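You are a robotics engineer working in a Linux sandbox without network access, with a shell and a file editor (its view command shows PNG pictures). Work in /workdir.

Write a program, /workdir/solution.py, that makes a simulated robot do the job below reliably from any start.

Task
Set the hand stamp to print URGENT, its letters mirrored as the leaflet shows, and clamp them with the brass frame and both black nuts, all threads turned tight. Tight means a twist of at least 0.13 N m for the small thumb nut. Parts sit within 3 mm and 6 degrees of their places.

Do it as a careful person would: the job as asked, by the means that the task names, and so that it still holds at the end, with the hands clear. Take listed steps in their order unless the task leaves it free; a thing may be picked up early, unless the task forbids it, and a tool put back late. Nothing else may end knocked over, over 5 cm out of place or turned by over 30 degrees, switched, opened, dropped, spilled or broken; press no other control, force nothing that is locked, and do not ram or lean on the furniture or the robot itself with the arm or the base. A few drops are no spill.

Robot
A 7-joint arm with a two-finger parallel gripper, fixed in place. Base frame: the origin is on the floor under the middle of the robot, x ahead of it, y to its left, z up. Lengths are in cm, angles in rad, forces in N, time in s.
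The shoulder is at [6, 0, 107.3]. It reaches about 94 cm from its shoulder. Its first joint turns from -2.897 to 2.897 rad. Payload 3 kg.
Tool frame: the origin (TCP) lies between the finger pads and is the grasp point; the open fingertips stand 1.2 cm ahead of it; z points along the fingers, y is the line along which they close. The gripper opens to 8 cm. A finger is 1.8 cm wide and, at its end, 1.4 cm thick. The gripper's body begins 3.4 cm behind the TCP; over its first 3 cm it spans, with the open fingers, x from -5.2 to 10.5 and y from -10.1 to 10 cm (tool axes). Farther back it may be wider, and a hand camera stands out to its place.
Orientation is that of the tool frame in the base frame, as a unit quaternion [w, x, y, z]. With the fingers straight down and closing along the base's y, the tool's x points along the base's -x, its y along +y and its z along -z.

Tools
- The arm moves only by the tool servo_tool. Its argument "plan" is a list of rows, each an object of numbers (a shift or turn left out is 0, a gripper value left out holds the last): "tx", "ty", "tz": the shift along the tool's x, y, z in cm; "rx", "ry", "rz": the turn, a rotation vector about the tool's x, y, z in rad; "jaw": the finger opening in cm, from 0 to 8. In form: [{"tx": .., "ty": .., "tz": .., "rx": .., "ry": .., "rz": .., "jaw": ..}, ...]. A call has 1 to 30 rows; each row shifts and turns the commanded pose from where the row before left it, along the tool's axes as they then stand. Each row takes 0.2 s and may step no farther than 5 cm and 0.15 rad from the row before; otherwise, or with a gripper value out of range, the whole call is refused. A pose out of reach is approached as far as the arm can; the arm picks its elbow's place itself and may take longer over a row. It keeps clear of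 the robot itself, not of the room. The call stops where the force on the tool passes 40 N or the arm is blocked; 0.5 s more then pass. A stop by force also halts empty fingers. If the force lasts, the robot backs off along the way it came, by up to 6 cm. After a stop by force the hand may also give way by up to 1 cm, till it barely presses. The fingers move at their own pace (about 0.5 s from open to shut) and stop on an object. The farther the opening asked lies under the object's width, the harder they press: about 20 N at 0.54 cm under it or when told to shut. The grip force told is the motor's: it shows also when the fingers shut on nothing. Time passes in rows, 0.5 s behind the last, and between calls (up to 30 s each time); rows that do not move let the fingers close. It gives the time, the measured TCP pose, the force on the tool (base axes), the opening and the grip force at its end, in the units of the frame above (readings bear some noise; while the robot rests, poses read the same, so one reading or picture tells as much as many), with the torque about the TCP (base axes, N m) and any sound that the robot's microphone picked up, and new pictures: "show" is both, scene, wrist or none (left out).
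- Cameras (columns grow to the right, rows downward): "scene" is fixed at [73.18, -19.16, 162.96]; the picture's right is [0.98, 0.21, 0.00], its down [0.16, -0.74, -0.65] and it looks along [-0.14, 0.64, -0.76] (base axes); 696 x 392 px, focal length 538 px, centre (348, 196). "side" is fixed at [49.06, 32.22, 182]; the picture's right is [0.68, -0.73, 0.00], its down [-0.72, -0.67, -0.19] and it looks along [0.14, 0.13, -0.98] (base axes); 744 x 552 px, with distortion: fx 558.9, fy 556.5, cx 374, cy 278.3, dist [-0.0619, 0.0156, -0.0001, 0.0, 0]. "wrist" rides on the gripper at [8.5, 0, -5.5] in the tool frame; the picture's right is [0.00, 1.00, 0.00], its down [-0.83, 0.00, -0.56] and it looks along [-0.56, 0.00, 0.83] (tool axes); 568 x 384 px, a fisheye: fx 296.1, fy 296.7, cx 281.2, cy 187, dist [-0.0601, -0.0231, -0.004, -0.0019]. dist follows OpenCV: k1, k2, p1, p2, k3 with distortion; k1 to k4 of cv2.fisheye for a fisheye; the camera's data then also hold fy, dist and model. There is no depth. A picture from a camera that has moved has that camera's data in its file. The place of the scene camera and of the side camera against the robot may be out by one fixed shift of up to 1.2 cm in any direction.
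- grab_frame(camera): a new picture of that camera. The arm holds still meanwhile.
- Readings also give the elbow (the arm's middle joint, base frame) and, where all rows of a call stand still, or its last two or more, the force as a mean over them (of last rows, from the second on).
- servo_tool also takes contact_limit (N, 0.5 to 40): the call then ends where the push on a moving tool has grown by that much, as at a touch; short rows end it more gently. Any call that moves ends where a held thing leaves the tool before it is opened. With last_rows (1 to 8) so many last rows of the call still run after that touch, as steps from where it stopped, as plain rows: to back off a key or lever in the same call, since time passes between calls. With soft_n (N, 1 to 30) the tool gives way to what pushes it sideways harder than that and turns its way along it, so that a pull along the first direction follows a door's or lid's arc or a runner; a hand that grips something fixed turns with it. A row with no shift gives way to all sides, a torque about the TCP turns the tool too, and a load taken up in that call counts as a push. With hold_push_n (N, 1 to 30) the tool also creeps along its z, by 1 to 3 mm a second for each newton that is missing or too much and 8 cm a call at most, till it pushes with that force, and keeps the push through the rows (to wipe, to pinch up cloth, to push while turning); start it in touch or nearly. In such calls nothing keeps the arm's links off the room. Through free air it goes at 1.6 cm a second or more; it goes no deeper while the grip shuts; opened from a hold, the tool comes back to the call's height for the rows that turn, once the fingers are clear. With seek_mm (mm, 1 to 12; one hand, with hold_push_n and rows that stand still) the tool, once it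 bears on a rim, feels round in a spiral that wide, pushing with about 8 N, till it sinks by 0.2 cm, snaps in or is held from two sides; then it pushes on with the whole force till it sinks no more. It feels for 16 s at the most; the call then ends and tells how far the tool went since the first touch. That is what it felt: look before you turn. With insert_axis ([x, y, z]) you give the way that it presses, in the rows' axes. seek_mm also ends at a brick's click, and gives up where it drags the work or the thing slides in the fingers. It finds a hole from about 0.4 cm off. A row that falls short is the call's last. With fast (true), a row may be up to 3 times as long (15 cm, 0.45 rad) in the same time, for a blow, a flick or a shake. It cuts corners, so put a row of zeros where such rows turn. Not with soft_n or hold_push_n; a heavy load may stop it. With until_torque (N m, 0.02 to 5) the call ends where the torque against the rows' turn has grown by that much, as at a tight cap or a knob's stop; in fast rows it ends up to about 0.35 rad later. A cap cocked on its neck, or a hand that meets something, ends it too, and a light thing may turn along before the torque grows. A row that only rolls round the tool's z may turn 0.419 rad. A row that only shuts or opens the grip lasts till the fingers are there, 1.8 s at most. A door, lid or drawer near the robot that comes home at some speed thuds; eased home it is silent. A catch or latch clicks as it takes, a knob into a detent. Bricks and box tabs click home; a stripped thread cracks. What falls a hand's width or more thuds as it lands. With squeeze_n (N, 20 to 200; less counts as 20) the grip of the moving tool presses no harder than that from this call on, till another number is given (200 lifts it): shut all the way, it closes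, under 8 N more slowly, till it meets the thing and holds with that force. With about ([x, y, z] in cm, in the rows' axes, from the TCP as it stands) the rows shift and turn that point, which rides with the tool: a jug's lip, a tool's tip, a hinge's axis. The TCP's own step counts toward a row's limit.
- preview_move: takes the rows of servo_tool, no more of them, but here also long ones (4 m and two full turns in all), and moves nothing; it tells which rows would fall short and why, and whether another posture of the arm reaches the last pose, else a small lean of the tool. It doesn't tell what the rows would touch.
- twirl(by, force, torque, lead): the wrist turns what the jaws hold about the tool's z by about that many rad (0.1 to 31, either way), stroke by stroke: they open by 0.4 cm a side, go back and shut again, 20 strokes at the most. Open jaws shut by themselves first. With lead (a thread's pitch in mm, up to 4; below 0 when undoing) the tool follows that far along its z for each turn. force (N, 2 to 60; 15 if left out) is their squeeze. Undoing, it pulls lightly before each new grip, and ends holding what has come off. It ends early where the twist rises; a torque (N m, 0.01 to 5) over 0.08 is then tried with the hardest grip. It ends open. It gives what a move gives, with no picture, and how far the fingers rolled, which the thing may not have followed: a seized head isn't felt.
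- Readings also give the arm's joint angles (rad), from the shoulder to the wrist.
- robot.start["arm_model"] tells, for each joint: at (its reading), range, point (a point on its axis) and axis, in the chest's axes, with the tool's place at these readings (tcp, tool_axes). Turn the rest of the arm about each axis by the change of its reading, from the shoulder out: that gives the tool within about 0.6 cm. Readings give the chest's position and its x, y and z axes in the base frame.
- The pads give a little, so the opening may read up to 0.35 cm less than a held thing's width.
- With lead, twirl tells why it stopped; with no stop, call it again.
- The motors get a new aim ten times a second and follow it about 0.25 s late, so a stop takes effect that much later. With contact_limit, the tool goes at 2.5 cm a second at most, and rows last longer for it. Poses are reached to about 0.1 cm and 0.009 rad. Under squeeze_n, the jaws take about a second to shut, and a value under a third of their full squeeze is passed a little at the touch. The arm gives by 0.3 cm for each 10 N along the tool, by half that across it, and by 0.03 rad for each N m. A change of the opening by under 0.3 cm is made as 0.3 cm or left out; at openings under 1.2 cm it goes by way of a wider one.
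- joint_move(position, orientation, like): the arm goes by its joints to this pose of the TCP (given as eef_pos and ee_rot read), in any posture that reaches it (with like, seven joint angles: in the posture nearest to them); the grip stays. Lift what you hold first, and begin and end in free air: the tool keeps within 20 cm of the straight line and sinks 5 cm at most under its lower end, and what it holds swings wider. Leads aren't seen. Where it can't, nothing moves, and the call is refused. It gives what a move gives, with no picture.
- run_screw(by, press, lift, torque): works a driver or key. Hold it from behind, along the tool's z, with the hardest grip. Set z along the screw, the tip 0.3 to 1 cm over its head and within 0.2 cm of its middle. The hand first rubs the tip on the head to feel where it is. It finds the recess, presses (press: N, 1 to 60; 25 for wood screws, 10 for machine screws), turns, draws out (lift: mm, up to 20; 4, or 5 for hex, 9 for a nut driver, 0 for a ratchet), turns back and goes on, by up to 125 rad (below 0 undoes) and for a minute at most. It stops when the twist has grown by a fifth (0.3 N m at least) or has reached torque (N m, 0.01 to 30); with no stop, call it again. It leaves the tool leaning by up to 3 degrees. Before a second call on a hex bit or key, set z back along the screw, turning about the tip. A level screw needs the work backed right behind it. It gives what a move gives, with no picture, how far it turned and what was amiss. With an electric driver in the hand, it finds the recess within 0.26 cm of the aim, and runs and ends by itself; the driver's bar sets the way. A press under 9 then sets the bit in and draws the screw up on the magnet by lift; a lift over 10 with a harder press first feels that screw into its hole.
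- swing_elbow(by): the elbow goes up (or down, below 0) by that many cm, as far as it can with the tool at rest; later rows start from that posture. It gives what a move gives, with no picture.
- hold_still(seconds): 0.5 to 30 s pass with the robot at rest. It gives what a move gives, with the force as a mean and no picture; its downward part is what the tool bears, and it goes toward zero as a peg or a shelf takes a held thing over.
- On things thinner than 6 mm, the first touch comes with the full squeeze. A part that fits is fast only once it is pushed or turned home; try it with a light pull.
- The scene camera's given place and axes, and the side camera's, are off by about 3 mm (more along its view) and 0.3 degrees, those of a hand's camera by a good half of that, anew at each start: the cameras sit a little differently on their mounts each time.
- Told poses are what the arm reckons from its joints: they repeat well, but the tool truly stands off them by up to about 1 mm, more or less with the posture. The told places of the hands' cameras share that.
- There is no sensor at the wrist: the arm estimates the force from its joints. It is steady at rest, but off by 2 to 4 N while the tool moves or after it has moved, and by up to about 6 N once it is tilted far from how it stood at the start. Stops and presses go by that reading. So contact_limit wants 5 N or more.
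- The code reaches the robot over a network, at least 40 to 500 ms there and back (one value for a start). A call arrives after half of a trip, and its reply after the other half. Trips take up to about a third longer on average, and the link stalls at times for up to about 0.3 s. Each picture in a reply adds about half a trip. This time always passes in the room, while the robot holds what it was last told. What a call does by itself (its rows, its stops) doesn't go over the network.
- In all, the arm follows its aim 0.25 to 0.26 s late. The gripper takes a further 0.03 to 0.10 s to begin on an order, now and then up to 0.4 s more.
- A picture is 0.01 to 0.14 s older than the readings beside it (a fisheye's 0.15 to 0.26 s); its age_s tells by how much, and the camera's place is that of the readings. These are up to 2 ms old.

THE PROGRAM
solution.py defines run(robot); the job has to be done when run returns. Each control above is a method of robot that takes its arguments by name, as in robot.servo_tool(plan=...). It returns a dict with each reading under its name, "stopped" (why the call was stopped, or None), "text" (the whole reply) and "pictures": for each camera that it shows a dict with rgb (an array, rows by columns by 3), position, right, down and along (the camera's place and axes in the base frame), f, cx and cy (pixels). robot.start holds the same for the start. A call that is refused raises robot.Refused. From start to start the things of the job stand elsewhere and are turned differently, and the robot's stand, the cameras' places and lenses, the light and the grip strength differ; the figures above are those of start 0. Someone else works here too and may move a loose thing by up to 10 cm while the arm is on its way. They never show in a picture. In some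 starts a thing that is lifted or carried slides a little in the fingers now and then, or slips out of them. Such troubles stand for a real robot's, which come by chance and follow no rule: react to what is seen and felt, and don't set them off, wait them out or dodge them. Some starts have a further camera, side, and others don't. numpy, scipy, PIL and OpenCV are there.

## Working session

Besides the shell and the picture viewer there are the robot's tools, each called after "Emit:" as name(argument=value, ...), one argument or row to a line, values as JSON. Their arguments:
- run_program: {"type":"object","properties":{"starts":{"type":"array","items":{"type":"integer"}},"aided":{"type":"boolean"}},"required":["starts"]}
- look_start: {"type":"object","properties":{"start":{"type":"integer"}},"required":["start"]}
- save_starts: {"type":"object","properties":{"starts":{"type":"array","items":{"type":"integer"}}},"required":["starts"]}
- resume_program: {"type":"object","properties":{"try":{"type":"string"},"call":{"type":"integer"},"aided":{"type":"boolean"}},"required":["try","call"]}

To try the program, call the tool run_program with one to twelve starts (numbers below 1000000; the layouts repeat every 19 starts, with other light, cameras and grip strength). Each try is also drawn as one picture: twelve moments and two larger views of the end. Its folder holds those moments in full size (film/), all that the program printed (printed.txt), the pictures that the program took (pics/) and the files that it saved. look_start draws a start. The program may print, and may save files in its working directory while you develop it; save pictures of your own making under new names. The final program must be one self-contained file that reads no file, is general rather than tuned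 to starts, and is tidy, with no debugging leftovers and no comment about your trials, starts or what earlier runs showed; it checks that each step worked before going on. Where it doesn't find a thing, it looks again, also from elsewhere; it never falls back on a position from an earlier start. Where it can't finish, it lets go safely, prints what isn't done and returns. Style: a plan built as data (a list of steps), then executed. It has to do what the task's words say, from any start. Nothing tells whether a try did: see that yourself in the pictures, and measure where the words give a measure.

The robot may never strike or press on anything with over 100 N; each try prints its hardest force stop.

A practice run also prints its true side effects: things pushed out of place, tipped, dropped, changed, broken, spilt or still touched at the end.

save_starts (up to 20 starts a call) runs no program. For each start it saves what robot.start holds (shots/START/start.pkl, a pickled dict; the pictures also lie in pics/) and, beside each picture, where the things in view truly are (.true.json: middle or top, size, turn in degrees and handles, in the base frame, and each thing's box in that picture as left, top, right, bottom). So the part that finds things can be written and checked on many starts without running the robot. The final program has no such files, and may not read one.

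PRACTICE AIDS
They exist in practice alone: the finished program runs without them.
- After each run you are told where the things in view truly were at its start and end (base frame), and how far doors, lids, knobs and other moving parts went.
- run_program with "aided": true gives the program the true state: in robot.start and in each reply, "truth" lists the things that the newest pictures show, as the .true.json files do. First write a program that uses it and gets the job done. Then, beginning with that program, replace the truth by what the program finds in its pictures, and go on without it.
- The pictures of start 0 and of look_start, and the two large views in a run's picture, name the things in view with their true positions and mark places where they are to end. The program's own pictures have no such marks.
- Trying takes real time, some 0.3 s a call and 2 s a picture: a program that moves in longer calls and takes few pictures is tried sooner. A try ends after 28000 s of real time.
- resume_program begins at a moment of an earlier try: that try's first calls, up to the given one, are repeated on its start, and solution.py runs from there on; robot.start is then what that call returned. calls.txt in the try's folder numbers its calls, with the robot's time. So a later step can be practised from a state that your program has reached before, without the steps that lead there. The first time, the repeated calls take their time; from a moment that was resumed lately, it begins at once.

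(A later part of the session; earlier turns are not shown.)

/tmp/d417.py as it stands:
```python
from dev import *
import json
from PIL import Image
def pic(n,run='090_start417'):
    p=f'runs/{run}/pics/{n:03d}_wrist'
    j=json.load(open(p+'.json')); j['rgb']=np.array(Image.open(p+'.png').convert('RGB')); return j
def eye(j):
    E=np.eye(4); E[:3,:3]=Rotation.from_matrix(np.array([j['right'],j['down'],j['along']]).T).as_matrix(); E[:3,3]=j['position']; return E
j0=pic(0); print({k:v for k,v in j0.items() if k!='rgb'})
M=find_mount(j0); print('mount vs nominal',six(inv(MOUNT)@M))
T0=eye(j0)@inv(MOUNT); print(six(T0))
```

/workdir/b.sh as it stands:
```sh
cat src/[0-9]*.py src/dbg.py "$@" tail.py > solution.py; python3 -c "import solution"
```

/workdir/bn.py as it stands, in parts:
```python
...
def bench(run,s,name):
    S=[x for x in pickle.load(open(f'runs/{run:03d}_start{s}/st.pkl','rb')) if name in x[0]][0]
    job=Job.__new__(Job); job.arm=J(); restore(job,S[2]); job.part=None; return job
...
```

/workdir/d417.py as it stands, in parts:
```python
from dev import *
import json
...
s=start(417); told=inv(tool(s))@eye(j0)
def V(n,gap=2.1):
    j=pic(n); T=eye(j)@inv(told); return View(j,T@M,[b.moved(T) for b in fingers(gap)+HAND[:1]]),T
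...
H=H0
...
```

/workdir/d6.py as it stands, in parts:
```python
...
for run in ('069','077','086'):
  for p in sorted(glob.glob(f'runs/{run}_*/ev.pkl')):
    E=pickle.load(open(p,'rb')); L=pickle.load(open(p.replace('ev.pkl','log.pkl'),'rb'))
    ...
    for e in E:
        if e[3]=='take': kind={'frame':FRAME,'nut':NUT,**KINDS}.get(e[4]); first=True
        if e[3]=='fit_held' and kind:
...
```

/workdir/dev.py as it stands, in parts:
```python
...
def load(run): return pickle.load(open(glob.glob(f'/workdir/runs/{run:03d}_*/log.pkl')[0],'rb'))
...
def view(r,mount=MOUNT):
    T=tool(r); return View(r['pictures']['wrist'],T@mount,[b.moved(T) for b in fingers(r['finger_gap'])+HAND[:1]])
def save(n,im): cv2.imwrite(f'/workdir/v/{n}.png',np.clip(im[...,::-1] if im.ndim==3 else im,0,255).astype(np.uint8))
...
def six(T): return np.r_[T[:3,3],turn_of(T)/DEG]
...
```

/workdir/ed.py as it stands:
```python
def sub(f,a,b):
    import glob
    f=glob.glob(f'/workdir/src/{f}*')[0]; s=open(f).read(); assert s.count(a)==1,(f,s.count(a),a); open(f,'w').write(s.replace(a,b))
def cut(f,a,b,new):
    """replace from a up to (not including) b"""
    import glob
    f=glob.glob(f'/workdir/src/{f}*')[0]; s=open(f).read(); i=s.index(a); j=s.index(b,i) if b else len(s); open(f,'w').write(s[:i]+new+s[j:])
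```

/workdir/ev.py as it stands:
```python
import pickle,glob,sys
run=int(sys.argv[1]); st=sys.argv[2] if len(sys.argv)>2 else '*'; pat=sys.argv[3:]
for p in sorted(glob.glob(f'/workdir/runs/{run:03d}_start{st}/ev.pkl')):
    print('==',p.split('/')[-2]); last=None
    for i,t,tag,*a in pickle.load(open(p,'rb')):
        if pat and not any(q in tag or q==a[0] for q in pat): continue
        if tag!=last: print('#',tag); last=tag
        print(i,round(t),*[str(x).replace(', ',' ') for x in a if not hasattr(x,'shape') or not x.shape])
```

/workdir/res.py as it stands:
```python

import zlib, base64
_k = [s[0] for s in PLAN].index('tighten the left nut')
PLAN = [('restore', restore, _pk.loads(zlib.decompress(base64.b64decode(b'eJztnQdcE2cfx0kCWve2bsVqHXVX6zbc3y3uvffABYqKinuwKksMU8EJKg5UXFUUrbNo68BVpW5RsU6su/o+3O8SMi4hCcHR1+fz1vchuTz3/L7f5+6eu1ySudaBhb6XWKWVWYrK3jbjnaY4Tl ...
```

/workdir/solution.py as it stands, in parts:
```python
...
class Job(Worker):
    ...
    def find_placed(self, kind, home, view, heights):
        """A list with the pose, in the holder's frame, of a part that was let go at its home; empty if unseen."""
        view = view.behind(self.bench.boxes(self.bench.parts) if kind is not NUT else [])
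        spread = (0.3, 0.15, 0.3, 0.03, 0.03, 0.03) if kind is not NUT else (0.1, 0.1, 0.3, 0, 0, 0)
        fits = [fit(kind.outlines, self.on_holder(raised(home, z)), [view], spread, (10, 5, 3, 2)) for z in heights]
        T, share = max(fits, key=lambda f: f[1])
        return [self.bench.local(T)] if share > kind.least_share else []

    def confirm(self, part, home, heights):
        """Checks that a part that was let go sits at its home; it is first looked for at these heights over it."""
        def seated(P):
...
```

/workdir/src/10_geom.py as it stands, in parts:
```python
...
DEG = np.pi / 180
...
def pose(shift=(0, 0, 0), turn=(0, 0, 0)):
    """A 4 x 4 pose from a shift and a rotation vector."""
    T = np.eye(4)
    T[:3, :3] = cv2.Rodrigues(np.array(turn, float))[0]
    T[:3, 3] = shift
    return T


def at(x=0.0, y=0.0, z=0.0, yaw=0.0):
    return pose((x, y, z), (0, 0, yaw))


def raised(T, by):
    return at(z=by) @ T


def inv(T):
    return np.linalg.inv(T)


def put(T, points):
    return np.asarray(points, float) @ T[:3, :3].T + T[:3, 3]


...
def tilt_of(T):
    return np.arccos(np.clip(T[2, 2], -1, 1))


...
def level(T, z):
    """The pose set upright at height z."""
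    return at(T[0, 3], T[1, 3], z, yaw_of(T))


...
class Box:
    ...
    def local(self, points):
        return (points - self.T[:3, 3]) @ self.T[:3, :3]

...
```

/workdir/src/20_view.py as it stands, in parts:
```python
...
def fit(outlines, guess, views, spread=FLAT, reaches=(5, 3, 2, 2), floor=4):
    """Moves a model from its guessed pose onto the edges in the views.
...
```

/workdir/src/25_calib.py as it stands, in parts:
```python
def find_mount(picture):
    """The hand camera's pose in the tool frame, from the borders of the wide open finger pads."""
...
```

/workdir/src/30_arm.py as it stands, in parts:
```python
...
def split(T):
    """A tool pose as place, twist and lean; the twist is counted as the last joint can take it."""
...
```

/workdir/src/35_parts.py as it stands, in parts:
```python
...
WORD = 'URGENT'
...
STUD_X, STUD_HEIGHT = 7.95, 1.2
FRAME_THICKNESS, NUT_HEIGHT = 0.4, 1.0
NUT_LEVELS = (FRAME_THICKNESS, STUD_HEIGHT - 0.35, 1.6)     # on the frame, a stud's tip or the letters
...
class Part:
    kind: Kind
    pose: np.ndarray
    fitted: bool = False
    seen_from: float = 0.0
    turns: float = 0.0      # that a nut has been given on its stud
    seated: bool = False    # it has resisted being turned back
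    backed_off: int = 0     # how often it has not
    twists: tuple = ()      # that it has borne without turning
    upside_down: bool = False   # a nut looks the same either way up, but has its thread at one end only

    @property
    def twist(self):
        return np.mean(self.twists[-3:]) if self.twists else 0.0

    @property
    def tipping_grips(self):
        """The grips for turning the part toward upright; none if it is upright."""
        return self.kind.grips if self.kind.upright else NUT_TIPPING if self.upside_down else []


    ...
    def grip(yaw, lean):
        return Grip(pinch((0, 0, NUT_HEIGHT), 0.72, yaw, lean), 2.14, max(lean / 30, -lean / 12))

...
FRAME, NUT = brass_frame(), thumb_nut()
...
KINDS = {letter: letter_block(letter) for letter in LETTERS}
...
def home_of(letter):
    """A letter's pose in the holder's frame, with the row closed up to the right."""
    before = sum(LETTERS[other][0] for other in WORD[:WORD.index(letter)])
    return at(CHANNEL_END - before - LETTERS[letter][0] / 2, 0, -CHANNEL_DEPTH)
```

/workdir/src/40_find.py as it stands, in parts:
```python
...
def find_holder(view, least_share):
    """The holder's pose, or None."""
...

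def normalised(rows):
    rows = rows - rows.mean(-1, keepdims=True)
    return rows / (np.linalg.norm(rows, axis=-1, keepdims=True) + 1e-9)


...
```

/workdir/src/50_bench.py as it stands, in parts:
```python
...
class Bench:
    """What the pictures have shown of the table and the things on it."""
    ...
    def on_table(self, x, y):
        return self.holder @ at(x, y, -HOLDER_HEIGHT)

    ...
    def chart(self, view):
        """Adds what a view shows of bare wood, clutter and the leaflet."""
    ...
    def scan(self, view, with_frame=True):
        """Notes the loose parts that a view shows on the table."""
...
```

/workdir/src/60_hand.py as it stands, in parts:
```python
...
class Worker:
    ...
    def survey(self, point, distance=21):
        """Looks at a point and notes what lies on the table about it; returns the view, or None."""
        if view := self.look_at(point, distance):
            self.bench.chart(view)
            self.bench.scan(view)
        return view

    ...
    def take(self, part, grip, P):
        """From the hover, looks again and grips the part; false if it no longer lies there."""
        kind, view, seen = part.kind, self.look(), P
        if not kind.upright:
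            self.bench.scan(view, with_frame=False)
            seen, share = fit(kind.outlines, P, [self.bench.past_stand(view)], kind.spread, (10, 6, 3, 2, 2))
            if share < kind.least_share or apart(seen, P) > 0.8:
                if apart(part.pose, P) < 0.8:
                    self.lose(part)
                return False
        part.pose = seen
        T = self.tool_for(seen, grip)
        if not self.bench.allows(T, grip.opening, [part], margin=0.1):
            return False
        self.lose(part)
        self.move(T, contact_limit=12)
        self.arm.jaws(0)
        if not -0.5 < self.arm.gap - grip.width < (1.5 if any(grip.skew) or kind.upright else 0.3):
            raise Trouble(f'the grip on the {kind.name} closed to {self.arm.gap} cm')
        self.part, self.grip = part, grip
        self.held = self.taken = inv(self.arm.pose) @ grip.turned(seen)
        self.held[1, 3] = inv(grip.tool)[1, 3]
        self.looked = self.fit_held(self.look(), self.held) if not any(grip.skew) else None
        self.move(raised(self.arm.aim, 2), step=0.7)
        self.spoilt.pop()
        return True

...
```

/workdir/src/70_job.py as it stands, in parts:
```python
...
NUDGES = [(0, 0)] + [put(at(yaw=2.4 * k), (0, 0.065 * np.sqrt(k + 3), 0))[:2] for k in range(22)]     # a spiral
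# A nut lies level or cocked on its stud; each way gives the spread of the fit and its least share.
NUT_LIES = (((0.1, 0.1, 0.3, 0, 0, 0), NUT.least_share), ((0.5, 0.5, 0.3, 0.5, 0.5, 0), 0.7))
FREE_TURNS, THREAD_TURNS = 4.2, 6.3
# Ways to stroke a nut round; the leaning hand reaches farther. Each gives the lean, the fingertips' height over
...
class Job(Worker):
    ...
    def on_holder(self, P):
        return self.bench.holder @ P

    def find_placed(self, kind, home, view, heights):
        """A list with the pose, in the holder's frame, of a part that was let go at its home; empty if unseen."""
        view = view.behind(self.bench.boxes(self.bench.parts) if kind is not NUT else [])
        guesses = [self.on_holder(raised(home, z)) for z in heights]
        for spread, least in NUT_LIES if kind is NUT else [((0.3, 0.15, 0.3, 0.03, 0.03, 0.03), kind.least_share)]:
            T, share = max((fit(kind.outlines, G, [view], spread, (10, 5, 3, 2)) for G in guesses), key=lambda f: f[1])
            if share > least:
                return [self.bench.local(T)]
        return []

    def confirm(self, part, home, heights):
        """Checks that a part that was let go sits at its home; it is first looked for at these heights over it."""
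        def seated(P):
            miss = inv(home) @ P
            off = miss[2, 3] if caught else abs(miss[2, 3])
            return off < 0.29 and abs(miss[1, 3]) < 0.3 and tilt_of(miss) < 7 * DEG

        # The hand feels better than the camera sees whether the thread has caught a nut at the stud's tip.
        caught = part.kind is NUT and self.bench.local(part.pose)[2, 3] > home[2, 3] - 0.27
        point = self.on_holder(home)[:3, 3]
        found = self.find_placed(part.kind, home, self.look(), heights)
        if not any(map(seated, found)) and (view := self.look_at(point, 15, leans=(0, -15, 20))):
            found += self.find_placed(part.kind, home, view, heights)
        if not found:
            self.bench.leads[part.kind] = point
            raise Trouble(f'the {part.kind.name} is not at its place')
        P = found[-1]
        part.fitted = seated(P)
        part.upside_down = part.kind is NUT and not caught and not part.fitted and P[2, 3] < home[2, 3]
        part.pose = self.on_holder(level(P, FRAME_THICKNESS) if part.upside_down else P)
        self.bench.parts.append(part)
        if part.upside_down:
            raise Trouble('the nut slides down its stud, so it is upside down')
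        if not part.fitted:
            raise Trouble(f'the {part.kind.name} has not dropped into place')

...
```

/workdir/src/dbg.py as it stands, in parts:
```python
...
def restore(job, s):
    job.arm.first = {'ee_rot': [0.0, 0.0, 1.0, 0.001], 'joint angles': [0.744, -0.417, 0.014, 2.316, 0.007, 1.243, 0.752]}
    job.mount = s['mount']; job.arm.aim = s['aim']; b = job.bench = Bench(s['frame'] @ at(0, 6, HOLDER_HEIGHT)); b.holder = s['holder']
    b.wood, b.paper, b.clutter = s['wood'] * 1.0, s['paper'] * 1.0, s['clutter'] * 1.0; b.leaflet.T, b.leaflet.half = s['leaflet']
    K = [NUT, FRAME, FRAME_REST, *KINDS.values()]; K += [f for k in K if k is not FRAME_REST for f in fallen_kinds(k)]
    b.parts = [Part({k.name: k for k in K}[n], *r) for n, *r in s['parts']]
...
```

```bash
cd /workdir; sed -i "s/if e\[3\]=='take': kind/if e[3]=='take' and isinstance(e[4],str): kind/" d6.py; python3 d6.py
```

```text
None
('frame', 1) 35 new med [ 0.014  0.000 -0.014] old med [ 0.007  0.001 -0.010] maxdiff [ 0.065  0.014  0.041] rot 1.1 slide max [ 0.065  0.015  0.224]
('frame', 2) 33 new med [-0.011 -0.002 -0.045] old med [-0.011 -0.002 -0.042] maxdiff [ 0.013  0.015  0.011] rot 0.3 slide max [ 0.067  0.044  0.213]
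('letter', 1) 229 new med [ 0.000  0.001  0.010] old med [ 0.004 -0.000  0.010] maxdiff [ 0.074  0.023  0.089] rot 2.1 slide max [ 0.297  0.025  0.453]
('letter', 2) 1 new med [ 0.001 -0.003  0.014] old med [ 0.004 -0.007  0.014] maxdiff [ 0.003  0.003  0.000] rot 0.1 slide max [ 0.001  0.003  0.014]
('letter', 3) 1 new med [ 0.001 -0.003  0.013] old med [ 0.005 -0.006  0.014] maxdiff [ 0.004  0.003  0.001] rot 0.1 slide max [ 0.001  0.003  0.013]
('nut', 1) 66 new med [-0.008 -0.001  0.007] old med [-0.029 -0.002  0.022] maxdiff [ 0.055  0.007  0.057] rot 3.4 slide max [ 0.051  0.009  0.273]
('nut', 2) 8 new med [-0.010 -0.002  0.013] old med [-0.052 -0.003  0.046] maxdiff [ 0.052  0.004  0.041] rot 1.1 slide max [ 0.022  0.008  0.029]
('nut', 3) 15 new med [ 0.006 -0.007 -0.003] old med [-0.058 -0.010  0.050] maxdiff [ 0.082  0.006  0.068] rot 1.6 slide max [ 0.024  0.009  0.025]
```

```bash
cd /workdir; cat > mk417.py <<'E'
exec(open('d417.py').read().split("tr=json")[0])
import zlib,base64
v,_=V(6,8); H0=find_holder(v,0.8); b=Bench(H0)
for n in (2,6,10,13,17,20):
    v,_=V(n,8); b.chart(v)
    if n>2: b.scan(v)
b.holder=H0@at(0.1,-0.1)
b.parts=[p for p in b.parts if p.kind.name not in tuple(WORD) and p.kind is not FRAME and not (p.kind is NUT and p.pose[0,3]>45)]
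b.parts+=[Part(KINDS[l],b.holder@home_of(l),True) for l in WORD]+[Part(FRAME,b.holder,True)]
mode=sys.argv[1]
if mode=='flat': b.parts=[p for p in b.parts if p.kind is not NUT]
print([(p.kind.name,p.fitted) for p in b.parts])
S=dict(mount=M,aim=None,holder=b.holder,frame=b.map_frame,wood=b.wood.astype('u1'),paper=b.paper.astype('u1'),leaflet=(b.leaflet.T,b.leaflet.half),clutter=b.clutter.astype('f4'),parts=[(p.kind.name,p.pose,p.fitted,p.seen_from) for p in b.parts])
open('res.py','w').write(f'''
import zlib, base64
ATTEMPTS = 3
def restore2(job, s):
    s['aim'] = job.arm.aim; restore(job, s)
    if {mode=='flat'}:
        job.survey(job.bench.on_table(-3, -11)[:3, 3])
    job.bench.leads[NUT] = job.on_holder(at(-STUD_X, 0, NUT_LEVELS[1]))[:3, 3]
_k = [s[0] for s in PLAN].index('set on the left nut')
PLAN = [('restore', restore2, _pk.loads(zlib.decompress(base64.b64decode({base64.b64encode(zlib.compress(pickle.dumps(S)))!r}))))] + PLAN[_k:_k+1]
''')
E
python3 mk417.py cocked | tail -1; sh b.sh res.py; python3 - <<'E'
import json,glob
ns=sorted(int(p.split('/')[-1].split('_')[0]) for p in glob.glob('/workdir/runs/090_start417/pics/*_wrist.json'))
for n in [n for n in ns if 420<n<520]:
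    j=json.load(open(f'/workdir/runs/090_start417/pics/{n:03d}_wrist.json'))
    print(n,[round(x,1) for x in j['position']],end='; ')
E
sed -n '1,3p' runs/090_start417/calls.txt; grep -c servo runs/090_start417/calls.txt; head -330 runs/090_start417/calls.txt | grep -c preview
```

```text
[('F', False), ('C', False), ('nut', False), ('rest', False), ('U', True), ('R', True), ('G', True), ('E', True), ('N', True), ('T', True), ('frame', True)]
421 [46.6, 51.4, 91.6]; 428 [47.1, 51.5, 91.7]; 436 [46.5, 51.8, 91.6]; 440 [46.9, 51.1, 91.8]; 447 [47.0, 51.8, 91.7]; 453 [38.7, 34.9, 84.3]; 461 [41.2, 26.6, 84.2]; 464 [40.9, 26.7, 80.9]; 468 [47.0, 39.2, 91.8]; 475 [46.8, 39.0, 91.5]; 483 [46.7, 39.1, 91.3]; 490 [46.6, 39.0, 91.3]; 494 [46.8, 38.8, 91.3]; 501 [46.6, 39.1, 91.2]; 507 [46.7, 38.8, 91.3]; 515 [46.8, 38.9, 91.2]; 519 [46.5, 39.0, 91.2]; 1 2.2 s servo_tool
2 3.0 s servo_tool
3 3.8 s preview_move
1347
25
```

```bash
cd /workdir; ls runs/090_start417/pics | sed 's/_.*//' | sort -n | tail -1; tail -1 runs/090_start417/calls.txt; ls runs/090_start417/pics | grep -c wrist.png; grep -n preview runs/090_start417/calls.txt | head -32 | cut -d: -f1 | tr '\n' ' '
```

```text
1468
1403 2029.1 s servo_tool
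243
3 6 9 12 15 18 25 37 45 60 67 82 89 103 110 124 131 142 149 162 169 242 247 250 257 403 404 411 418 568 569 576 
```

Emit:
resume_program(
  try="090_start417",
  call=245,
)

```text
start 417: the program ran to its end; ended at 595 s after 119 calls; force stops 0; side effects: none; picture: runs/092_start417/film.png
truly, at the start (base frame, cm): letter u block middle [44.3, 43.5, 75.2], turned 71.0 degrees; letter r block middle [57.2, 28.0, 75.2], turned 54.0 degrees; letter g block middle [31.7, 28.2, 75.2], turned -161.0 degrees; letter e block middle [51.5, 11.2, 75.2], turned 27.0 degrees; letter n block middle [31.6, 42.8, 75.2], turned -130.0 degrees; letter t block middle [63.1, 24.6, 75.2], turned -31.0 degrees; brass frame middle [57.4, 20.0, 75.6], turned -45.0 degrees; small thumb nut middle [50.7, 17.2, 74.5], turned -165.0 degrees; small thumb nut middle [38.3, 27.0, 74.5], turned 21.0 degrees; frame rest middle [57.4, 20.0, 74.7], turned -45.0 degrees; postcard middle [72.8, 0.7, 75.4], turned -45.0 degrees
truly, at the end (base frame, cm): letter u block middle [61.8, 36.5, 82.6], turned -45.0 degrees; letter r block middle [60.6, 37.7, 82.6], turned -45.0 degrees; letter g block middle [59.3, 39.0, 82.6], turned -45.0 degrees; letter e block middle [58.1, 40.2, 82.6], turned -45.0 degrees; letter n block middle [56.8, 41.4, 82.6], turned -45.0 degrees; letter t block middle [55.5, 42.8, 82.6], turned -45.0 degrees; brass frame middle [58.7, 39.6, 82.4], turned -45.0 degrees; small thumb nut middle [47.0, 32.9, 74.5], turned -151.0 degrees; small thumb nut middle [53.0, 45.3, 83.6], turned 21.0 degrees; stamp holder middle [58.7, 39.6, 79.5], turned -45.0 degrees; stamp leaflet middle [71.8, 52.7, 87.3], turned -58.0 degrees; letter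 c block middle [43.2, 36.0, 75.2], turned -49.0 degrees; letter f block middle [33.8, 34.8, 75.2], turned -39.0 degrees; frame rest middle [57.4, 20.0, 74.7], turned -45.0 degrees; red tape gun middle [26.5, 59.6, 76.9], turned 55.0 degrees; sender label middle [81.7, 16.9, 80.5], turned 45.0 degrees
truly, parts that move: white carton right bottom flap turns from 90 (shut) to 0 (open) degrees: -0 at the start, -0 to -0 on the way, -0 at the end; white carton right wall turns from 90 (shut) to 0 (open) degrees: 2 at the start, 2 to 2 on the way, 2 at the end
set on the left nut: the nut could not be taken
The stamp is set to URGENT and clamped.
t 595.1 calls 88 cpu 33
```

```bash
cd /workdir; python3 ev.py 92 417 | cut -c1-190 | head -90
```

```text
== 092_start417
# set on the left nut
1 392 <genexpr> [0.11 -0.12 -0.37 0.0 0.0 -0.0] 0.0
1 392 <genexpr> [0.19 -0.34 -1.68 -12.76 -73.54 -0.0] 0.0
3 394 <genexpr> [0.09 -0.09 -0.36 0.0 0.0 -0.0] 0.11
3 394 <genexpr> [0.5 -0.18 -0.15 -32.84 -52.43 -0.0] 0.31
6 404 take nut grip x-0.0 yaw0 lean-0 skew0 [-7.52 -0.28 0.85 0.0 0.0 0.47]
7 405 take [0.09 -0.07 0.0 0.0 0.0 0.0] 0.36
10 417 take nut grip x0.0 yaw-180 lean-0 skew0 [-7.64 -0.27 0.85 0.0 0.0 0.47]
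11 418 take [0.07 -0.01 0.0 0.0 0.0 0.0] 0.39
14 430 take nut grip x-0.0 yaw0 lean-0 skew0 [-7.52 -0.3 0.85 0.0 0.0 -14.53]
15 431 take [0.07 -0.03 0.0 0.0 0.0 -0.0] 0.31
18 442 take nut grip x0.0 yaw-180 lean-0 skew0 [-7.65 -0.25 0.85 0.0 0.0 -14.53]
19 443 take [0.03 0.05 0.0 0.0 0.0 -0.0] 0.39
22 454 take nut grip x-0.0 yaw0 lean-0 skew0 [-7.51 -0.28 0.85 0.0 0.0 15.47]
23 455 take [0.18 -0.1 0.0 0.0 0.0 0.0] 0.25
26 467 take nut grip x0.0 yaw-180 lean-0 skew0 [-7.6 -0.25 0.85 0.0 0.0 15.47]
27 468 take [-0.0 -0.08 0.0 0.0 0.0 0.0] 0.39
30 476 take nut grip x0.0 yaw-180 lean-0 skew0 [-7.51 -0.27 0.85 0.0 0.0 -29.53]
31 477 take [-0.19 -0.1 0.0 0.0 0.0 0.0] 0.39
34 487 take nut grip x-0.0 yaw0 lean-0 skew0 [-7.56 -0.3 0.85 0.0 0.0 30.47]
35 488 take [0.16 -0.1 0.0 0.0 0.0 -0.0] 0.36
35 488 TROUBLE the nut could not be taken
37 491 <genexpr> [0.21 -0.21 0.14 0.0 0.0 -0.0] 0.33
37 491 <genexpr> [1.06 -0.25 -0.09 -15.52 -68.57 -0.0] 0.58
39 494 <genexpr> [0.37 -0.25 -0.04 0.0 0.0 -0.0] 0.44
39 494 <genexpr> [0.86 -0.25 -0.09 -6.42 -54.06 -0.0] 0.61
42 505 take nut grip x0.0 yaw-180 lean-0 skew0 [-7.66 -0.3 0.85 0.0 0.0 30.47]
43 506 take [0.03 -0.06 0.0 0.0 0.0 -0.0] 0.39
46 511 take nut grip x-0.0 yaw-105 lean25 skew0 [-7.49 -0.25 0.85 0.0 0.0 -29.53]
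47 512 take [-0.03 0.03 0.0 0.0 0.0 0.0] 0.44
50 522 take nut grip x0.0 yaw90 lean-0 skew0 [-7.5 -0.27 0.85 0.0 0.0 -44.53]
51 523 take [0.1 0.04 0.0 0.0 0.0 0.0] 0.36
54 535 take nut grip x0.0 yaw-180 lean-0 skew0 [-7.61 -0.27 0.85 0.0 0.0 45.47]
55 536 take [-0.01 -0.11 0.0 0.0 0.0 0.0] 0.39
58 542 take nut grip x-0.0 yaw-105 lean25 skew0 [-7.49 -0.26 0.85 0.0 0.0 -44.53]
59 542 take [0.02 -0.0 0.0 0.0 0.0 0.0] 0.5
62 547 fit_held [-0.01 -0.03 -0.06 -1.89 -0.0 0.0] 0.33
63 549 set_down [-3.0 -13.0 -8.2 0.0 -0.0 -30.0]
65 554 fit_held [-0.0 -0.04 -0.06 -0.95 -0.02 0.0] 0.33
67 557 stop stopped in row 7: the force on the tool changed by as much as was aske [46.89 32.44 76.14] [-0.5 1.4 -1.0] 0.01
67 557 release [-3.07 -13.07 -7.82 -0.17 0.13 -29.81] [-0.5 1.4 -1.0]
71 570 take nut grip x-0.0 yaw0 lean-0 skew0 [-5.51 -23.3 -8.2 0.0 0.0 0.47]
72 570 take [0.14 0.16 0.0 0.0 0.0 0.0] 0.69
75 575 fit_held [0.02 -0.0 0.01 0.01 2.03 -0.0] 0.72
78 582 fit_held [0.04 0.01 0.0 0.01 1.68 -0.0] 0.69
78 582 follow_frame [-0.02 0.15 0.0 0.0 0.0 -0.76] 0.47
78 582 find_stud [-0.07 -0.1 0.0 0.0 0.0 0.0] 0.59
83 590 stop stopped in row 12: the force on the tool changed by as much as was ask [52.89 45.31 84.51] [1.5 2.2 1.3] -0.01
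83 590 release [-8.07 -0.12 0.84 -0.28 0.03 0.15] [1.5 2.2 1.3]
86 594 <genexpr> [0.03 -0.13 -0.12 0.0 0.0 0.0] 0.69
86 594 <genexpr> [0.07 -0.13 0.29 0.0 0.0 0.0] 0.81
```

```bash
cd /workdir; cat > d7.py <<'E'
from dev import *
L=load(92); exec(open('d417.py').read().split("tr=json")[0].split("from dev import *")[1].replace('print(','(lambda *a:0)('))
v,_=V(6,8); H=find_holder(v,0.8)@at(0.1,-0.1); home=H@at(-7.95,0,0.85)
for i,(t,r) in enumerate(L[:60]):
    if 'wrist' not in r.get('pictures',{}): continue
    v=view(r,M)
    G=[home@pose(turn=put(at(yaw=k*np.pi/4),(0,0.5,0))) for k in range(8)]
    o=[]
    for sp,re in (((0.3,0.3,0.2,0.2,0.2,0),(10,5,3,2)),((0.3,0.3,0.2,0.2,0.2,0),(6,4,3,2))):
        T,sh=max((fit(NUT.outlines,g,[v],sp,re) for g in G),key=lambda f:f[1]); o+=[six(inv(H)@T)[:5].round(2),round(sh,2)]
    print(i,round(np.linalg.norm(v.place-home[:3,3])),*o)
E
python3 d7.py
```

```text
1 15 [-7.790 -0.100  0.730 26.880 23.170] 0.75 [-7.790 -0.100  0.730 26.880 23.170] 0.75
3 15 [-7.780 -0.080  0.730 27.360 22.930] 0.83 [-7.780 -0.080  0.730 27.370 22.920] 0.83
5 21 [-7.730 -0.070  0.730 26.260 28.100] 1.0 [-7.730 -0.070  0.730 26.260 28.100] 1.0
7 13 [-7.650 -0.080  0.880 25.700 26.890] 0.78 [ -7.950  -0.140   0.870   6.510 -13.100] 0.39
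9 20 [-7.870 -0.070  0.740 26.480 27.610] 0.97 [-7.870 -0.070  0.740 26.480 27.610] 0.97
11 13 [-7.930 -0.050  0.750 29.260 22.980] 0.92 [-7.930 -0.050  0.750 29.270 22.930] 0.92
13 20 [-7.720 -0.070  0.730 27.100 25.830] 1.0 [-7.720 -0.070  0.730 27.100 25.830] 1.0
15 13 [-7.640 -0.070  0.890 25.920 25.820] 0.78 [-7.990 -0.030  0.930 13.550 14.250] 0.42
17 20 [-7.880 -0.030  0.740 28.000 26.510] 1.0 [-7.880 -0.030  0.740 28.000 26.510] 1.0
19 13 [-7.890  0.010  0.790 25.240 23.550] 0.78 [-7.880  0.000  0.790 25.140 22.680] 0.78
21 20 [-7.720 -0.060  0.730 25.790 27.990] 1.0 [-7.720 -0.060  0.730 25.790 27.990] 1.0
23 13 [-7.610 -0.030  0.860 25.540 26.160] 0.83 [-7.660 -0.050  0.900 25.280 27.320] 0.81
25 20 [-7.830 -0.050  0.730 25.290 26.430] 1.0 [-7.830 -0.050  0.730 25.290 26.430] 1.0
27 13 [-7.930 -0.120  0.720 28.700 20.500] 0.94 [-7.970 -0.130  0.730 27.080 25.170] 0.94
29 20 [-7.720 -0.060  0.730 27.410 26.280] 0.97 [-7.720 -0.060  0.730 27.410 26.280] 0.97
31 14 [-7.990 -0.150  0.810 10.330 31.570] 0.69 [-7.930 -0.030  0.820 21.740 26.680] 0.69
33 20 [-7.770 -0.100  0.750 26.570 27.510] 1.0 [-7.770 -0.100  0.750 26.570 27.510] 1.0
35 13 [-7.580 -0.020  0.810 23.680 26.380] 0.92 [-7.910 -0.170  1.000 20.770  9.210] 0.42
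37 16 [-7.640 -0.040  0.820 25.620 23.790] 0.97 [-7.630 -0.030  0.780 24.500 26.490] 0.97
39 15 [-7.720 -0.070  0.760 20.150 29.040] 1.0 [-7.700 -0.030  0.750 24.390 26.360] 0.97
41 21 [-7.800 -0.070  0.710 31.020 19.070] 1.0 [-7.820 -0.080  0.720 30.580 20.490] 1.0
43 13 [-7.950 -0.170  0.720 26.740 24.370] 0.97 [-7.910 -0.170  0.720 27.820 20.320] 0.97
45 20 [-7.710 -0.040  0.710 26.620 25.870] 0.97 [-7.710 -0.040  0.710 26.620 25.870] 0.97
47 14 [-7.730 -0.070  0.770 27.210 22.990] 0.89 [-7.730 -0.070  0.760 27.240 23.000] 0.89
49 20 [-7.710 -0.040  0.720 27.060 26.200] 1.0 [-7.710 -0.040  0.720 27.060 26.200] 1.0
51 13 [-7.590  0.030  0.760 24.130 26.340] 0.92 [-7.580  0.020  0.730 20.200 26.840] 0.89
53 20 [-7.840 -0.090  0.730 25.540 26.070] 1.0 [-7.840 -0.090  0.730 25.540 26.080] 1.0
55 13 [-7.860 -0.200  0.760 24.110 25.810] 0.92 [-7.860 -0.200  0.740 28.100 21.640] 0.92
57 20 [-7.720 -0.040  0.710 26.040 27.620] 0.97 [-7.720 -0.040  0.710 26.040 27.620] 0.97
59 15 [-7.780 -0.120  0.730 27.190 25.710] 0.92 [-7.780 -0.120  0.730 27.110 25.500] 0.92
```

```bash
cd /workdir; cat > /tmp/x.py <<'E'
from ed import *
sub('70','''        guesses = [self.on_holder(raised(home, z)) for z in heights]
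        for spread, least in NUT_LIES if kind is NUT else [((0.3, 0.15, 0.3, 0.03, 0.03, 0.03), kind.least_share)]:
            T, share = max((fit(kind.outlines, G, [view], spread, (10, 5, 3, 2)) for G in guesses), key=lambda f: f[1])
            if share > least:
                return [self.bench.local(T)]
        return []
''','''        spread = (0.3, 0.15, 0.3, 0.03, 0.03, 0.03) if kind is not NUT else (0.1, 0.1, 0.3, 0, 0, 0)
        fits = [fit(kind.outlines, self.on_holder(raised(home, z)), [view], spread, (10, 5, 3, 2)) for z in heights]
        T, share = max(fits, key=lambda f: f[1])
        if kind is NUT and (cocked := find_cocked(view, self.on_holder(home), max(0.65, share + 0.2))) is not None:
            return [self.bench.local(cocked)]
        return [self.bench.local(T)] if share > kind.least_share else []
''')
sub('70','''# A nut lies level or cocked on its stud; each way gives the spread of the fit and its least share.
NUT_LIES = (((0.1, 0.1, 0.3, 0, 0, 0), NUT.least_share), ((0.5, 0.5, 0.3, 0.5, 0.5, 0), 0.7))
''','')
sub('40','''def normalised(rows):''','''def find_cocked(view, home, least_share):
    """The pose of a nut that hangs cocked on a stud's tip, or None."""
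    guesses = (home @ pose(turn=put(at(yaw=k * np.pi / 4), (0, 0.5, 0))) for k in range(8))
    fits = [fit(NUT.outlines, T, [view], (0.3, 0.3, 0.2, 0.2, 0.2, 0), (10, 5, 3, 2)) for T in guesses]
    T, share = max(fits, key=lambda f: f[1])
    return T if share > least_share and tilt_of(T) > 20 * DEG else None


def normalised(rows):''')
E
python3 -c "exec(open('/tmp/x.py').read())"; grep -n "def tilt_of" -A3 src/10_geom.py; cat > d8.py <<'E'
from dev import *
n=0; rows=[]
for run in ('065','069','077','086'):
  for p in sorted(glob.glob(f'runs/{run}_*/ev.pkl')):
    E=pickle.load(open(p,'rb')); L=pickle.load(open(p.replace('ev.pkl','log.pkl'),'rb'))
    M=find_mount(L[0][1]['pictures']['wrist'])
    if M is None: continue
    by={}
    for e in E:
        if e[3]=='find_placed' and 'nut' in e[2]: by.setdefault(e[0],[]).append(e)
    for i,es in by.items():
        e=es[0]; s=np.array(e[4]); home=e[-1]@inv(pose(s[:3],s[3:]*DEG)); share=max(q[5] for q in es); v=view(L[i][1],M)
        G=[home@pose(turn=put(at(yaw=k*np.pi/4),(0,0.5,0))) for k in range(8)]
        T,sh=max((fit(NUT.outlines,g,[v],(0.3,0.3,0.2,0.2,0.2,0),(10,5,3,2)) for g in G),key=lambda f:f[1])
        rows.append((share,sh,tilt_of(T)/DEG))
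        if tilt_of(T)>14*DEG and sh>share+0.05: print(p[5:17],e[2],i,share,round(sh,2),round(tilt_of(T)/DEG))
rows=np.array(rows); print(len(rows),np.percentile(rows,(0,5,50,95,100),axis=0))
E
python3 d8.py
```

```text
58:def tilt_of(T):
59-    return np.arccos(np.clip(T[2, 2], -1, 1))
60-
61-
178 [[  0.610   0.556   0.491]
 [  0.690   0.667   2.732]
 [  0.830   0.889   5.301]
 [  0.970   1.000  38.046]
 [  1.000   1.000  46.298]]
```

```bash
cd /workdir; python3 mk417.py cocked | tail -1; sh b.sh res.py
```

```text
[('F', False), ('C', False), ('nut', False), ('rest', False), ('U', True), ('R', True), ('G', True), ('E', True), ('N', True), ('T', True), ('frame', True)]
```

Emit:
resume_program(
  try="090_start417",
  call=245,
)

```text
start 417: the program ran to its end; ended at 410 s after 11 calls; force stops 0; side effects: none; picture: runs/093_start417/film.png
truly, at the start (base frame, cm): letter u block middle [44.3, 43.5, 75.2], turned 71.0 degrees; letter r block middle [57.2, 28.0, 75.2], turned 54.0 degrees; letter g block middle [31.7, 28.2, 75.2], turned -161.0 degrees; letter e block middle [51.5, 11.2, 75.2], turned 27.0 degrees; letter n block middle [31.6, 42.8, 75.2], turned -130.0 degrees; letter t block middle [63.1, 24.6, 75.2], turned -31.0 degrees; brass frame middle [57.4, 20.0, 75.6], turned -45.0 degrees; small thumb nut middle [50.7, 17.2, 74.5], turned -165.0 degrees; small thumb nut middle [38.3, 27.0, 74.5], turned 21.0 degrees; frame rest middle [57.4, 20.0, 74.7], turned -45.0 degrees; postcard middle [72.8, 0.7, 75.4], turned -45.0 degrees
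truly, at the end (base frame, cm): letter u block middle [61.8, 36.4, 82.6], turned -45.0 degrees; letter r block middle [60.6, 37.7, 82.6], turned -45.0 degrees; letter g block middle [59.3, 39.0, 82.6], turned -45.0 degrees; letter e block middle [58.1, 40.2, 82.6], turned -45.0 degrees; letter n block middle [56.9, 41.4, 82.6], turned -45.0 degrees; letter t block middle [55.6, 42.8, 82.6], turned -45.0 degrees; brass frame middle [58.8, 39.5, 82.4], turned -45.0 degrees; small thumb nut middle [53.1, 44.6, 83.6], turned -168.0 degrees; small thumb nut middle [38.3, 27.0, 74.5], turned 21.0 degrees; stamp holder middle [58.7, 39.6, 79.5], turned -45.0 degrees; letter c block middle [43.2, 36.0, 75.2], turned -49.0 degrees; stamp leaflet middle [71.8, 52.7, 87.3], turned -58.0 degrees; letter f block middle [33.8, 34.8, 75.2], turned -39.0 degrees; red tape gun middle [26.5, 59.6, 76.9], turned 55.0 degrees; frame rest middle [57.4, 20.0, 74.7], turned -45.0 degrees
set on the left nut: the hand has no room at the nut
set on the left nut: the hand has no room at the nut
set on the left nut: the hand has no room at the nut
Not done: set on the left nut
t 409.9 calls 10 cpu 11
```

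```bash
cd /workdir; python3 ev.py 93 417 | grep -v genexpr | cut -c1-190 | head -60; python3 mk417.py flat | tail -1; sh b.sh res.py
```

```text
== 093_start417
# set on the left nut
1 391 find_placed [0.14 -0.17 -0.41 0.0 0.0 -0.0] 0.22
1 391 find_cocked [0.17 -0.16 0.03 19.74 -0.7 -0.0] 0.61
1 391 find_cocked [0.17 -0.52 -0.13 -56.45 -12.92 -0.0] 0.31
1 391 find_cocked [0.13 0.07 -0.28 -12.01 -10.16 -0.0] 0.31
1 391 find_cocked [0.18 -0.06 -0.16 -9.92 -7.2 -0.0] 0.28
1 391 find_cocked [0.16 -0.16 -0.16 -15.85 -18.86 -0.0] 0.36
1 391 find_cocked [0.11 0.05 -0.12 -2.63 -32.46 -0.0] 0.47
1 391 find_cocked [0.34 -0.12 -0.06 0.73 -4.74 -0.0] 0.47
1 391 find_cocked [0.18 -0.15 -0.03 5.97 2.99 -0.0] 0.81
3 394 find_placed [0.09 -0.06 -0.3 0.0 0.0 -0.0] 0.22
3 394 find_cocked [0.18 -0.15 0.06 17.47 -1.65 -0.0] 0.53
3 394 find_cocked [0.16 -0.54 -0.12 -57.96 -15.32 0.0] 0.39
3 394 find_cocked [-0.03 -0.24 -0.16 -21.04 -11.61 -0.0] 0.19
3 394 find_cocked [0.13 0.11 -0.32 -6.36 -11.63 0.0] 0.25
3 394 find_cocked [0.09 -0.11 -0.2 -12.56 -17.76 -0.0] 0.28
3 394 find_cocked [0.08 -0.07 -0.1 3.17 -33.62 0.0] 0.33
3 394 find_cocked [0.29 -0.1 -0.08 1.03 0.54 0.0] 0.5
3 394 find_cocked [0.2 -0.08 -0.01 8.2 1.92 -0.0] 0.81
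5 396 shift nut
5 396 drag nut [-7.77 -0.06 0.75 28.39 22.22 -1.12]
5 396 TROUBLE the hand has no room at the nut
6 401 shift nut
6 401 drag nut [-7.77 -0.06 0.75 28.39 22.22 -1.12]
6 401 TROUBLE the hand has no room at the nut
7 405 shift nut
7 405 drag nut [-7.77 -0.06 0.75 28.39 22.22 -1.12]
7 405 TROUBLE the hand has no room at the nut
[('F', False), ('C', False), ('rest', False), ('U', True), ('R', True), ('G', True), ('E', True), ('N', True), ('T', True), ('frame', True)]
```

Emit:
resume_program(
  try="090_start417",
  call=410,
)

```text
start 417: the program ran to its end; ended at 696 s after 47 calls; force stops 0; side effects: none; picture: runs/094_start417/film.png
truly, at the start (base frame, cm): letter u block middle [44.3, 43.5, 75.2], turned 71.0 degrees; letter r block middle [57.2, 28.0, 75.2], turned 54.0 degrees; letter g block middle [31.7, 28.2, 75.2], turned -161.0 degrees; letter e block middle [51.5, 11.2, 75.2], turned 27.0 degrees; letter n block middle [31.6, 42.8, 75.2], turned -130.0 degrees; letter t block middle [63.1, 24.6, 75.2], turned -31.0 degrees; brass frame middle [57.4, 20.0, 75.6], turned -45.0 degrees; small thumb nut middle [50.7, 17.2, 74.5], turned -165.0 degrees; small thumb nut middle [38.3, 27.0, 74.5], turned 21.0 degrees; frame rest middle [57.4, 20.0, 74.7], turned -45.0 degrees; postcard middle [72.8, 0.7, 75.4], turned -45.0 degrees
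truly, at the end (base frame, cm): letter u block middle [61.8, 36.5, 82.6], turned -45.0 degrees; letter r block middle [60.6, 37.7, 82.6], turned -45.0 degrees; letter g block middle [59.3, 39.0, 82.6], turned -45.0 degrees; letter e block middle [58.1, 40.2, 82.6], turned -45.0 degrees; letter n block middle [56.9, 41.5, 82.6], turned -45.0 degrees; letter t block middle [55.6, 42.8, 82.6], turned -45.0 degrees; brass frame middle [58.7, 39.6, 82.4], turned -45.0 degrees; small thumb nut middle [53.0, 45.3, 83.6], turned -171.0 degrees; small thumb nut middle [55.6, 29.9, 74.5], turned 53.0 degrees; stamp holder middle [58.7, 39.7, 79.5], turned -45.0 degrees; stamp leaflet middle [71.8, 52.7, 87.3], turned -58.0 degrees; letter c block middle [43.2, 36.0, 75.2], turned -49.0 degrees; letter f block middle [33.8, 34.8, 75.2], turned -39.0 degrees; frame rest middle [57.4, 20.0, 74.7], turned -45.0 degrees; red tape gun middle [26.5, 59.6, 76.9], turned 55.0 degrees; sender label middle [81.7, 16.9, 80.5], turned 45.0 degrees
The stamp is set to URGENT and clamped.
t 695.9 calls 39 cpu 9
```

```bash
cd /workdir; python3 ev.py 94 417 | grep -v genexpr | cut -c1-190 | head -70
```

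```text
== 094_start417
# set on the left nut
3 628 find_placed [0.07 0.03 0.01 0.0 0.0 -0.0] 0.22
3 628 find_cocked [-0.08 0.09 -0.01 -14.27 12.0 -0.0] 0.31
3 628 find_cocked [-0.32 0.16 0.13 -5.52 -3.11 0.0] 0.33
3 628 find_cocked [-0.26 -0.19 0.3 6.72 11.11 0.0] 0.28
3 628 find_cocked [0.21 0.01 0.03 1.27 3.57 0.0] 0.0
3 628 find_cocked [0.18 0.06 -0.08 8.62 11.51 -0.0] 0.19
3 628 find_cocked [0.2 0.11 -0.01 -2.09 4.47 0.0] 0.19
3 628 find_cocked [0.23 0.2 0.18 6.77 -15.19 0.0] 0.0
3 628 find_cocked [0.44 -0.26 -0.03 -23.07 -1.72 -0.0] 0.0
5 631 find_placed [0.16 -0.18 -0.06 0.0 0.0 -0.0] 0.19
5 631 find_cocked [0.17 -0.06 0.02 3.48 9.8 -0.0] 0.0
5 631 find_cocked [0.39 -0.42 0.11 -24.21 1.37 0.0] 0.0
5 631 find_cocked [0.15 -0.25 -0.14 -16.15 31.28 -0.0] 0.31
5 631 find_cocked [0.41 -0.26 -0.08 -8.94 2.11 -0.0] 0.25
5 631 find_cocked [0.85 -0.2 -0.19 -36.56 -39.98 0.0] 0.28
5 631 find_cocked [0.39 0.04 -0.11 15.06 -6.04 0.0] 0.28
5 631 find_cocked [0.43 -0.04 0.08 0.74 -28.59 0.0] 0.31
5 631 find_cocked [0.19 0.08 0.05 3.62 -22.84 -0.0] 0.14
8 639 take nut grip x-0.0 yaw0 lean-0 skew0 [-6.78 -0.28 0.4 0.0 0.0 0.47]
9 640 take [0.01 0.09 0.0 0.0 0.0 0.0] 0.68
12 645 fit_held [0.0 0.0 0.04 0.03 1.26 -0.0] 0.42
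13 647 set_down [-0.0 -17.0 -8.2 0.0 -0.0 -0.0]
15 652 fit_held [0.04 -0.0 0.02 0.02 1.33 -0.0] 0.76
17 655 release [0.04 -17.02 -8.17 -0.16 0.13 0.11] [1.5 1.2 1.0]
20 664 take nut grip x0.0 yaw90 lean-0 skew0 [-3.34 -12.95 -8.2 0.0 0.0 0.47]
21 664 take [-0.0 -0.0 0.0 0.0 0.0 0.0] 0.0
22 670 take nut grip x-0.0 yaw0 lean-0 skew0 [0.0 -17.04 -8.2 0.0 0.0 0.47]
23 670 take [0.01 0.03 0.0 0.0 0.0 0.0] 0.92
26 675 fit_held [0.01 -0.0 0.02 0.0 1.81 -0.0] 0.64
29 683 fit_held [0.06 -0.0 0.0 0.0 1.78 -0.0] 0.79
29 683 follow_frame [0.02 0.12 0.0 0.0 0.0 -0.5] 0.51
29 683 find_stud [-0.12 -0.01 0.0 0.0 0.0 0.0] 0.59
34 691 stop stopped in row 12: the force on the tool changed by as much as was ask [52.98 45.33 84.56] [1.3 0.7 3.5] 0.17
34 691 release [-8.06 0.02 0.85 0.0 -0.02 -0.2] [1.3 0.7 3.5]
37 694 find_placed [0.02 -0.01 -0.15 0.0 0.0 0.0] 0.83
37 694 find_placed [0.06 -0.01 0.26 0.0 0.0 0.0] 0.83
37 694 find_cocked [0.06 -0.01 -0.17 0.11 -22.03 0.0] 0.86
37 694 find_cocked [0.03 0.04 -0.18 19.05 -14.12 -0.0] 0.86
37 694 find_cocked [0.08 -0.11 -0.16 12.88 -5.92 0.0] 0.47
37 694 find_cocked [0.09 -0.11 -0.17 7.16 8.58 0.0] 0.58
37 694 find_cocked [-0.01 0.03 -0.12 2.57 24.87 0.0] 0.72
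37 694 find_cocked [0.03 0.01 -0.12 -15.66 14.23 -0.0] 0.64
37 694 find_cocked [0.06 -0.04 -0.15 -24.62 -1.65 -0.0] 0.75
37 694 find_cocked [0.12 -0.06 -0.19 -18.27 -16.27 0.0] 0.86
```

```bash
cd /workdir; cat > /tmp/x.py <<'E'
from ed import *
sub('70','''        part.pose = self.on_holder(level(P, FRAME_THICKNESS) if part.upside_down else P)
''','''        part.cocked = part.kind is NUT and tilt_of(P) > 20 * DEG
        if part.upside_down or part.cocked:
            P = level(P @ at(z=NUT_HEIGHT / 2), FRAME_THICKNESS if part.upside_down else P[2, 3])
        part.pose = self.on_holder(P)
''')
sub('35','''    upside_down: bool = False ''','''    cocked: bool = False    # a nut hangs askew on a stud's tip; its pose is then a level one round its middle
    upside_down: bool = False ''')
sub('60','''        if not kind.upright:
            self.bench.scan(view''','''        if not kind.upright and not part.cocked:
            self.bench.scan(view''')
sub('60','''(1.5 if any(grip.skew) or kind.upright else 0.3)''','''(1.5 if any(grip.skew) or kind.upright or part.cocked else 0.3)''')
E
python3 -c "exec(open('/tmp/x.py').read())"; awk 'length>120{print FILENAME": "FNR}' src/[0-9]*.py; python3 mk417.py cocked | tail -1; sh b.sh res.py
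```

```text
[('F', False), ('C', False), ('nut', False), ('rest', False), ('U', True), ('R', True), ('G', True), ('E', True), ('N', True), ('T', True), ('frame', True)]
```

Emit:
resume_program(
  try="090_start417",
  call=245,
)

```text
start 417: the program ran to its end; ended at 450 s after 41 calls; force stops 0; side effects: none; picture: runs/095_start417/film.png
truly, at the start (base frame, cm): letter u block middle [44.3, 43.5, 75.2], turned 71.0 degrees; letter r block middle [57.2, 28.0, 75.2], turned 54.0 degrees; letter g block middle [31.7, 28.2, 75.2], turned -161.0 degrees; letter e block middle [51.5, 11.2, 75.2], turned 27.0 degrees; letter n block middle [31.6, 42.8, 75.2], turned -130.0 degrees; letter t block middle [63.1, 24.6, 75.2], turned -31.0 degrees; brass frame middle [57.4, 20.0, 75.6], turned -45.0 degrees; small thumb nut middle [50.7, 17.2, 74.5], turned -165.0 degrees; small thumb nut middle [38.3, 27.0, 74.5], turned 21.0 degrees; frame rest middle [57.4, 20.0, 74.7], turned -45.0 degrees; postcard middle [72.8, 0.7, 75.4], turned -45.0 degrees
truly, at the end (base frame, cm): letter u block middle [61.8, 36.5, 82.6], turned -45.0 degrees; letter r block middle [60.6, 37.7, 82.6], turned -45.0 degrees; letter g block middle [59.3, 39.0, 82.6], turned -45.0 degrees; letter e block middle [58.1, 40.2, 82.6], turned -45.0 degrees; letter n block middle [56.9, 41.4, 82.6], turned -45.0 degrees; letter t block middle [55.6, 42.8, 82.6], turned -46.0 degrees; brass frame middle [58.8, 39.5, 82.4], turned -45.0 degrees; small thumb nut middle [48.8, 33.7, 74.5], turned 129.0 degrees; small thumb nut middle [53.1, 45.3, 83.6], turned 22.0 degrees; stamp holder middle [58.7, 39.6, 79.5], turned -45.0 degrees; stamp leaflet middle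 [71.8, 52.7, 87.3], turned -58.0 degrees; letter c block middle [43.2, 36.0, 75.2], turned -49.0 degrees; letter f block middle [33.8, 34.8, 75.2], turned -39.0 degrees; frame rest middle [57.4, 20.0, 74.7], turned -45.0 degrees; red tape gun middle [26.5, 59.6, 76.9], turned 55.0 degrees; sender label middle [81.7, 16.9, 80.5], turned 45.0 degrees
The stamp is set to URGENT and clamped.
t 449.9 calls 35 cpu 5
```

```bash
cd /workdir; python3 ev.py 95 417 | grep -v find_cocked | cut -c1-190 | head -60
```

```text
== 095_start417
# set on the left nut
1 392 find_placed [0.13 -0.15 -0.32 0.0 0.0 -0.0] 0.19
3 394 find_placed [0.12 -0.1 -0.36 0.0 0.0 -0.0] 0.17
6 400 take nut grip x0.0 yaw-180 lean-0 skew0 [-7.6 -0.3 0.74 0.0 0.0 4.68]
10 405 fit_held [-0.01 -0.04 0.1 0.05 0.51 -0.0] 0.28
11 407 set_down [-3.0 -11.0 -8.2 -0.0 -0.0 -60.0]
13 412 fit_held [-0.02 -0.01 0.2 0.01 4.13 -0.0] 0.25
15 416 release [-3.03 -10.95 -7.93 -0.17 -0.09 -60.15] [0.8 0.8 5.7]
18 425 take nut grip x-0.0 yaw0 lean-0 skew0 [-5.51 -23.3 -8.2 0.0 0.0 0.47]
19 426 take [0.14 0.17 0.0 0.0 0.0 0.0] 0.83
22 430 fit_held [0.02 -0.0 -0.02 -0.01 1.76 0.0] 0.69
25 438 fit_held [0.05 0.0 -0.03 0.0 1.94 -0.0] 0.72
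25 438 follow_frame [-0.01 0.12 0.0 0.0 0.0 -0.17] 0.52
25 438 find_stud [-0.11 0.03 0.0 0.0 0.0 0.0] 0.59
30 445 stop stopped in row 8: the force on the tool changed by as much as was aske [52.98 45.34 84.52] [1.0 1.9 3.2] 0.09
30 445 release [-8.02 0.08 0.88 0.1 -0.04 0.02] [1.0 1.9 3.2]
33 448 find_placed [0.04 0.04 -0.09 0.0 0.0 0.0] 0.75
33 448 find_placed [0.07 0.04 0.32 0.0 0.0 0.0] 0.81
```

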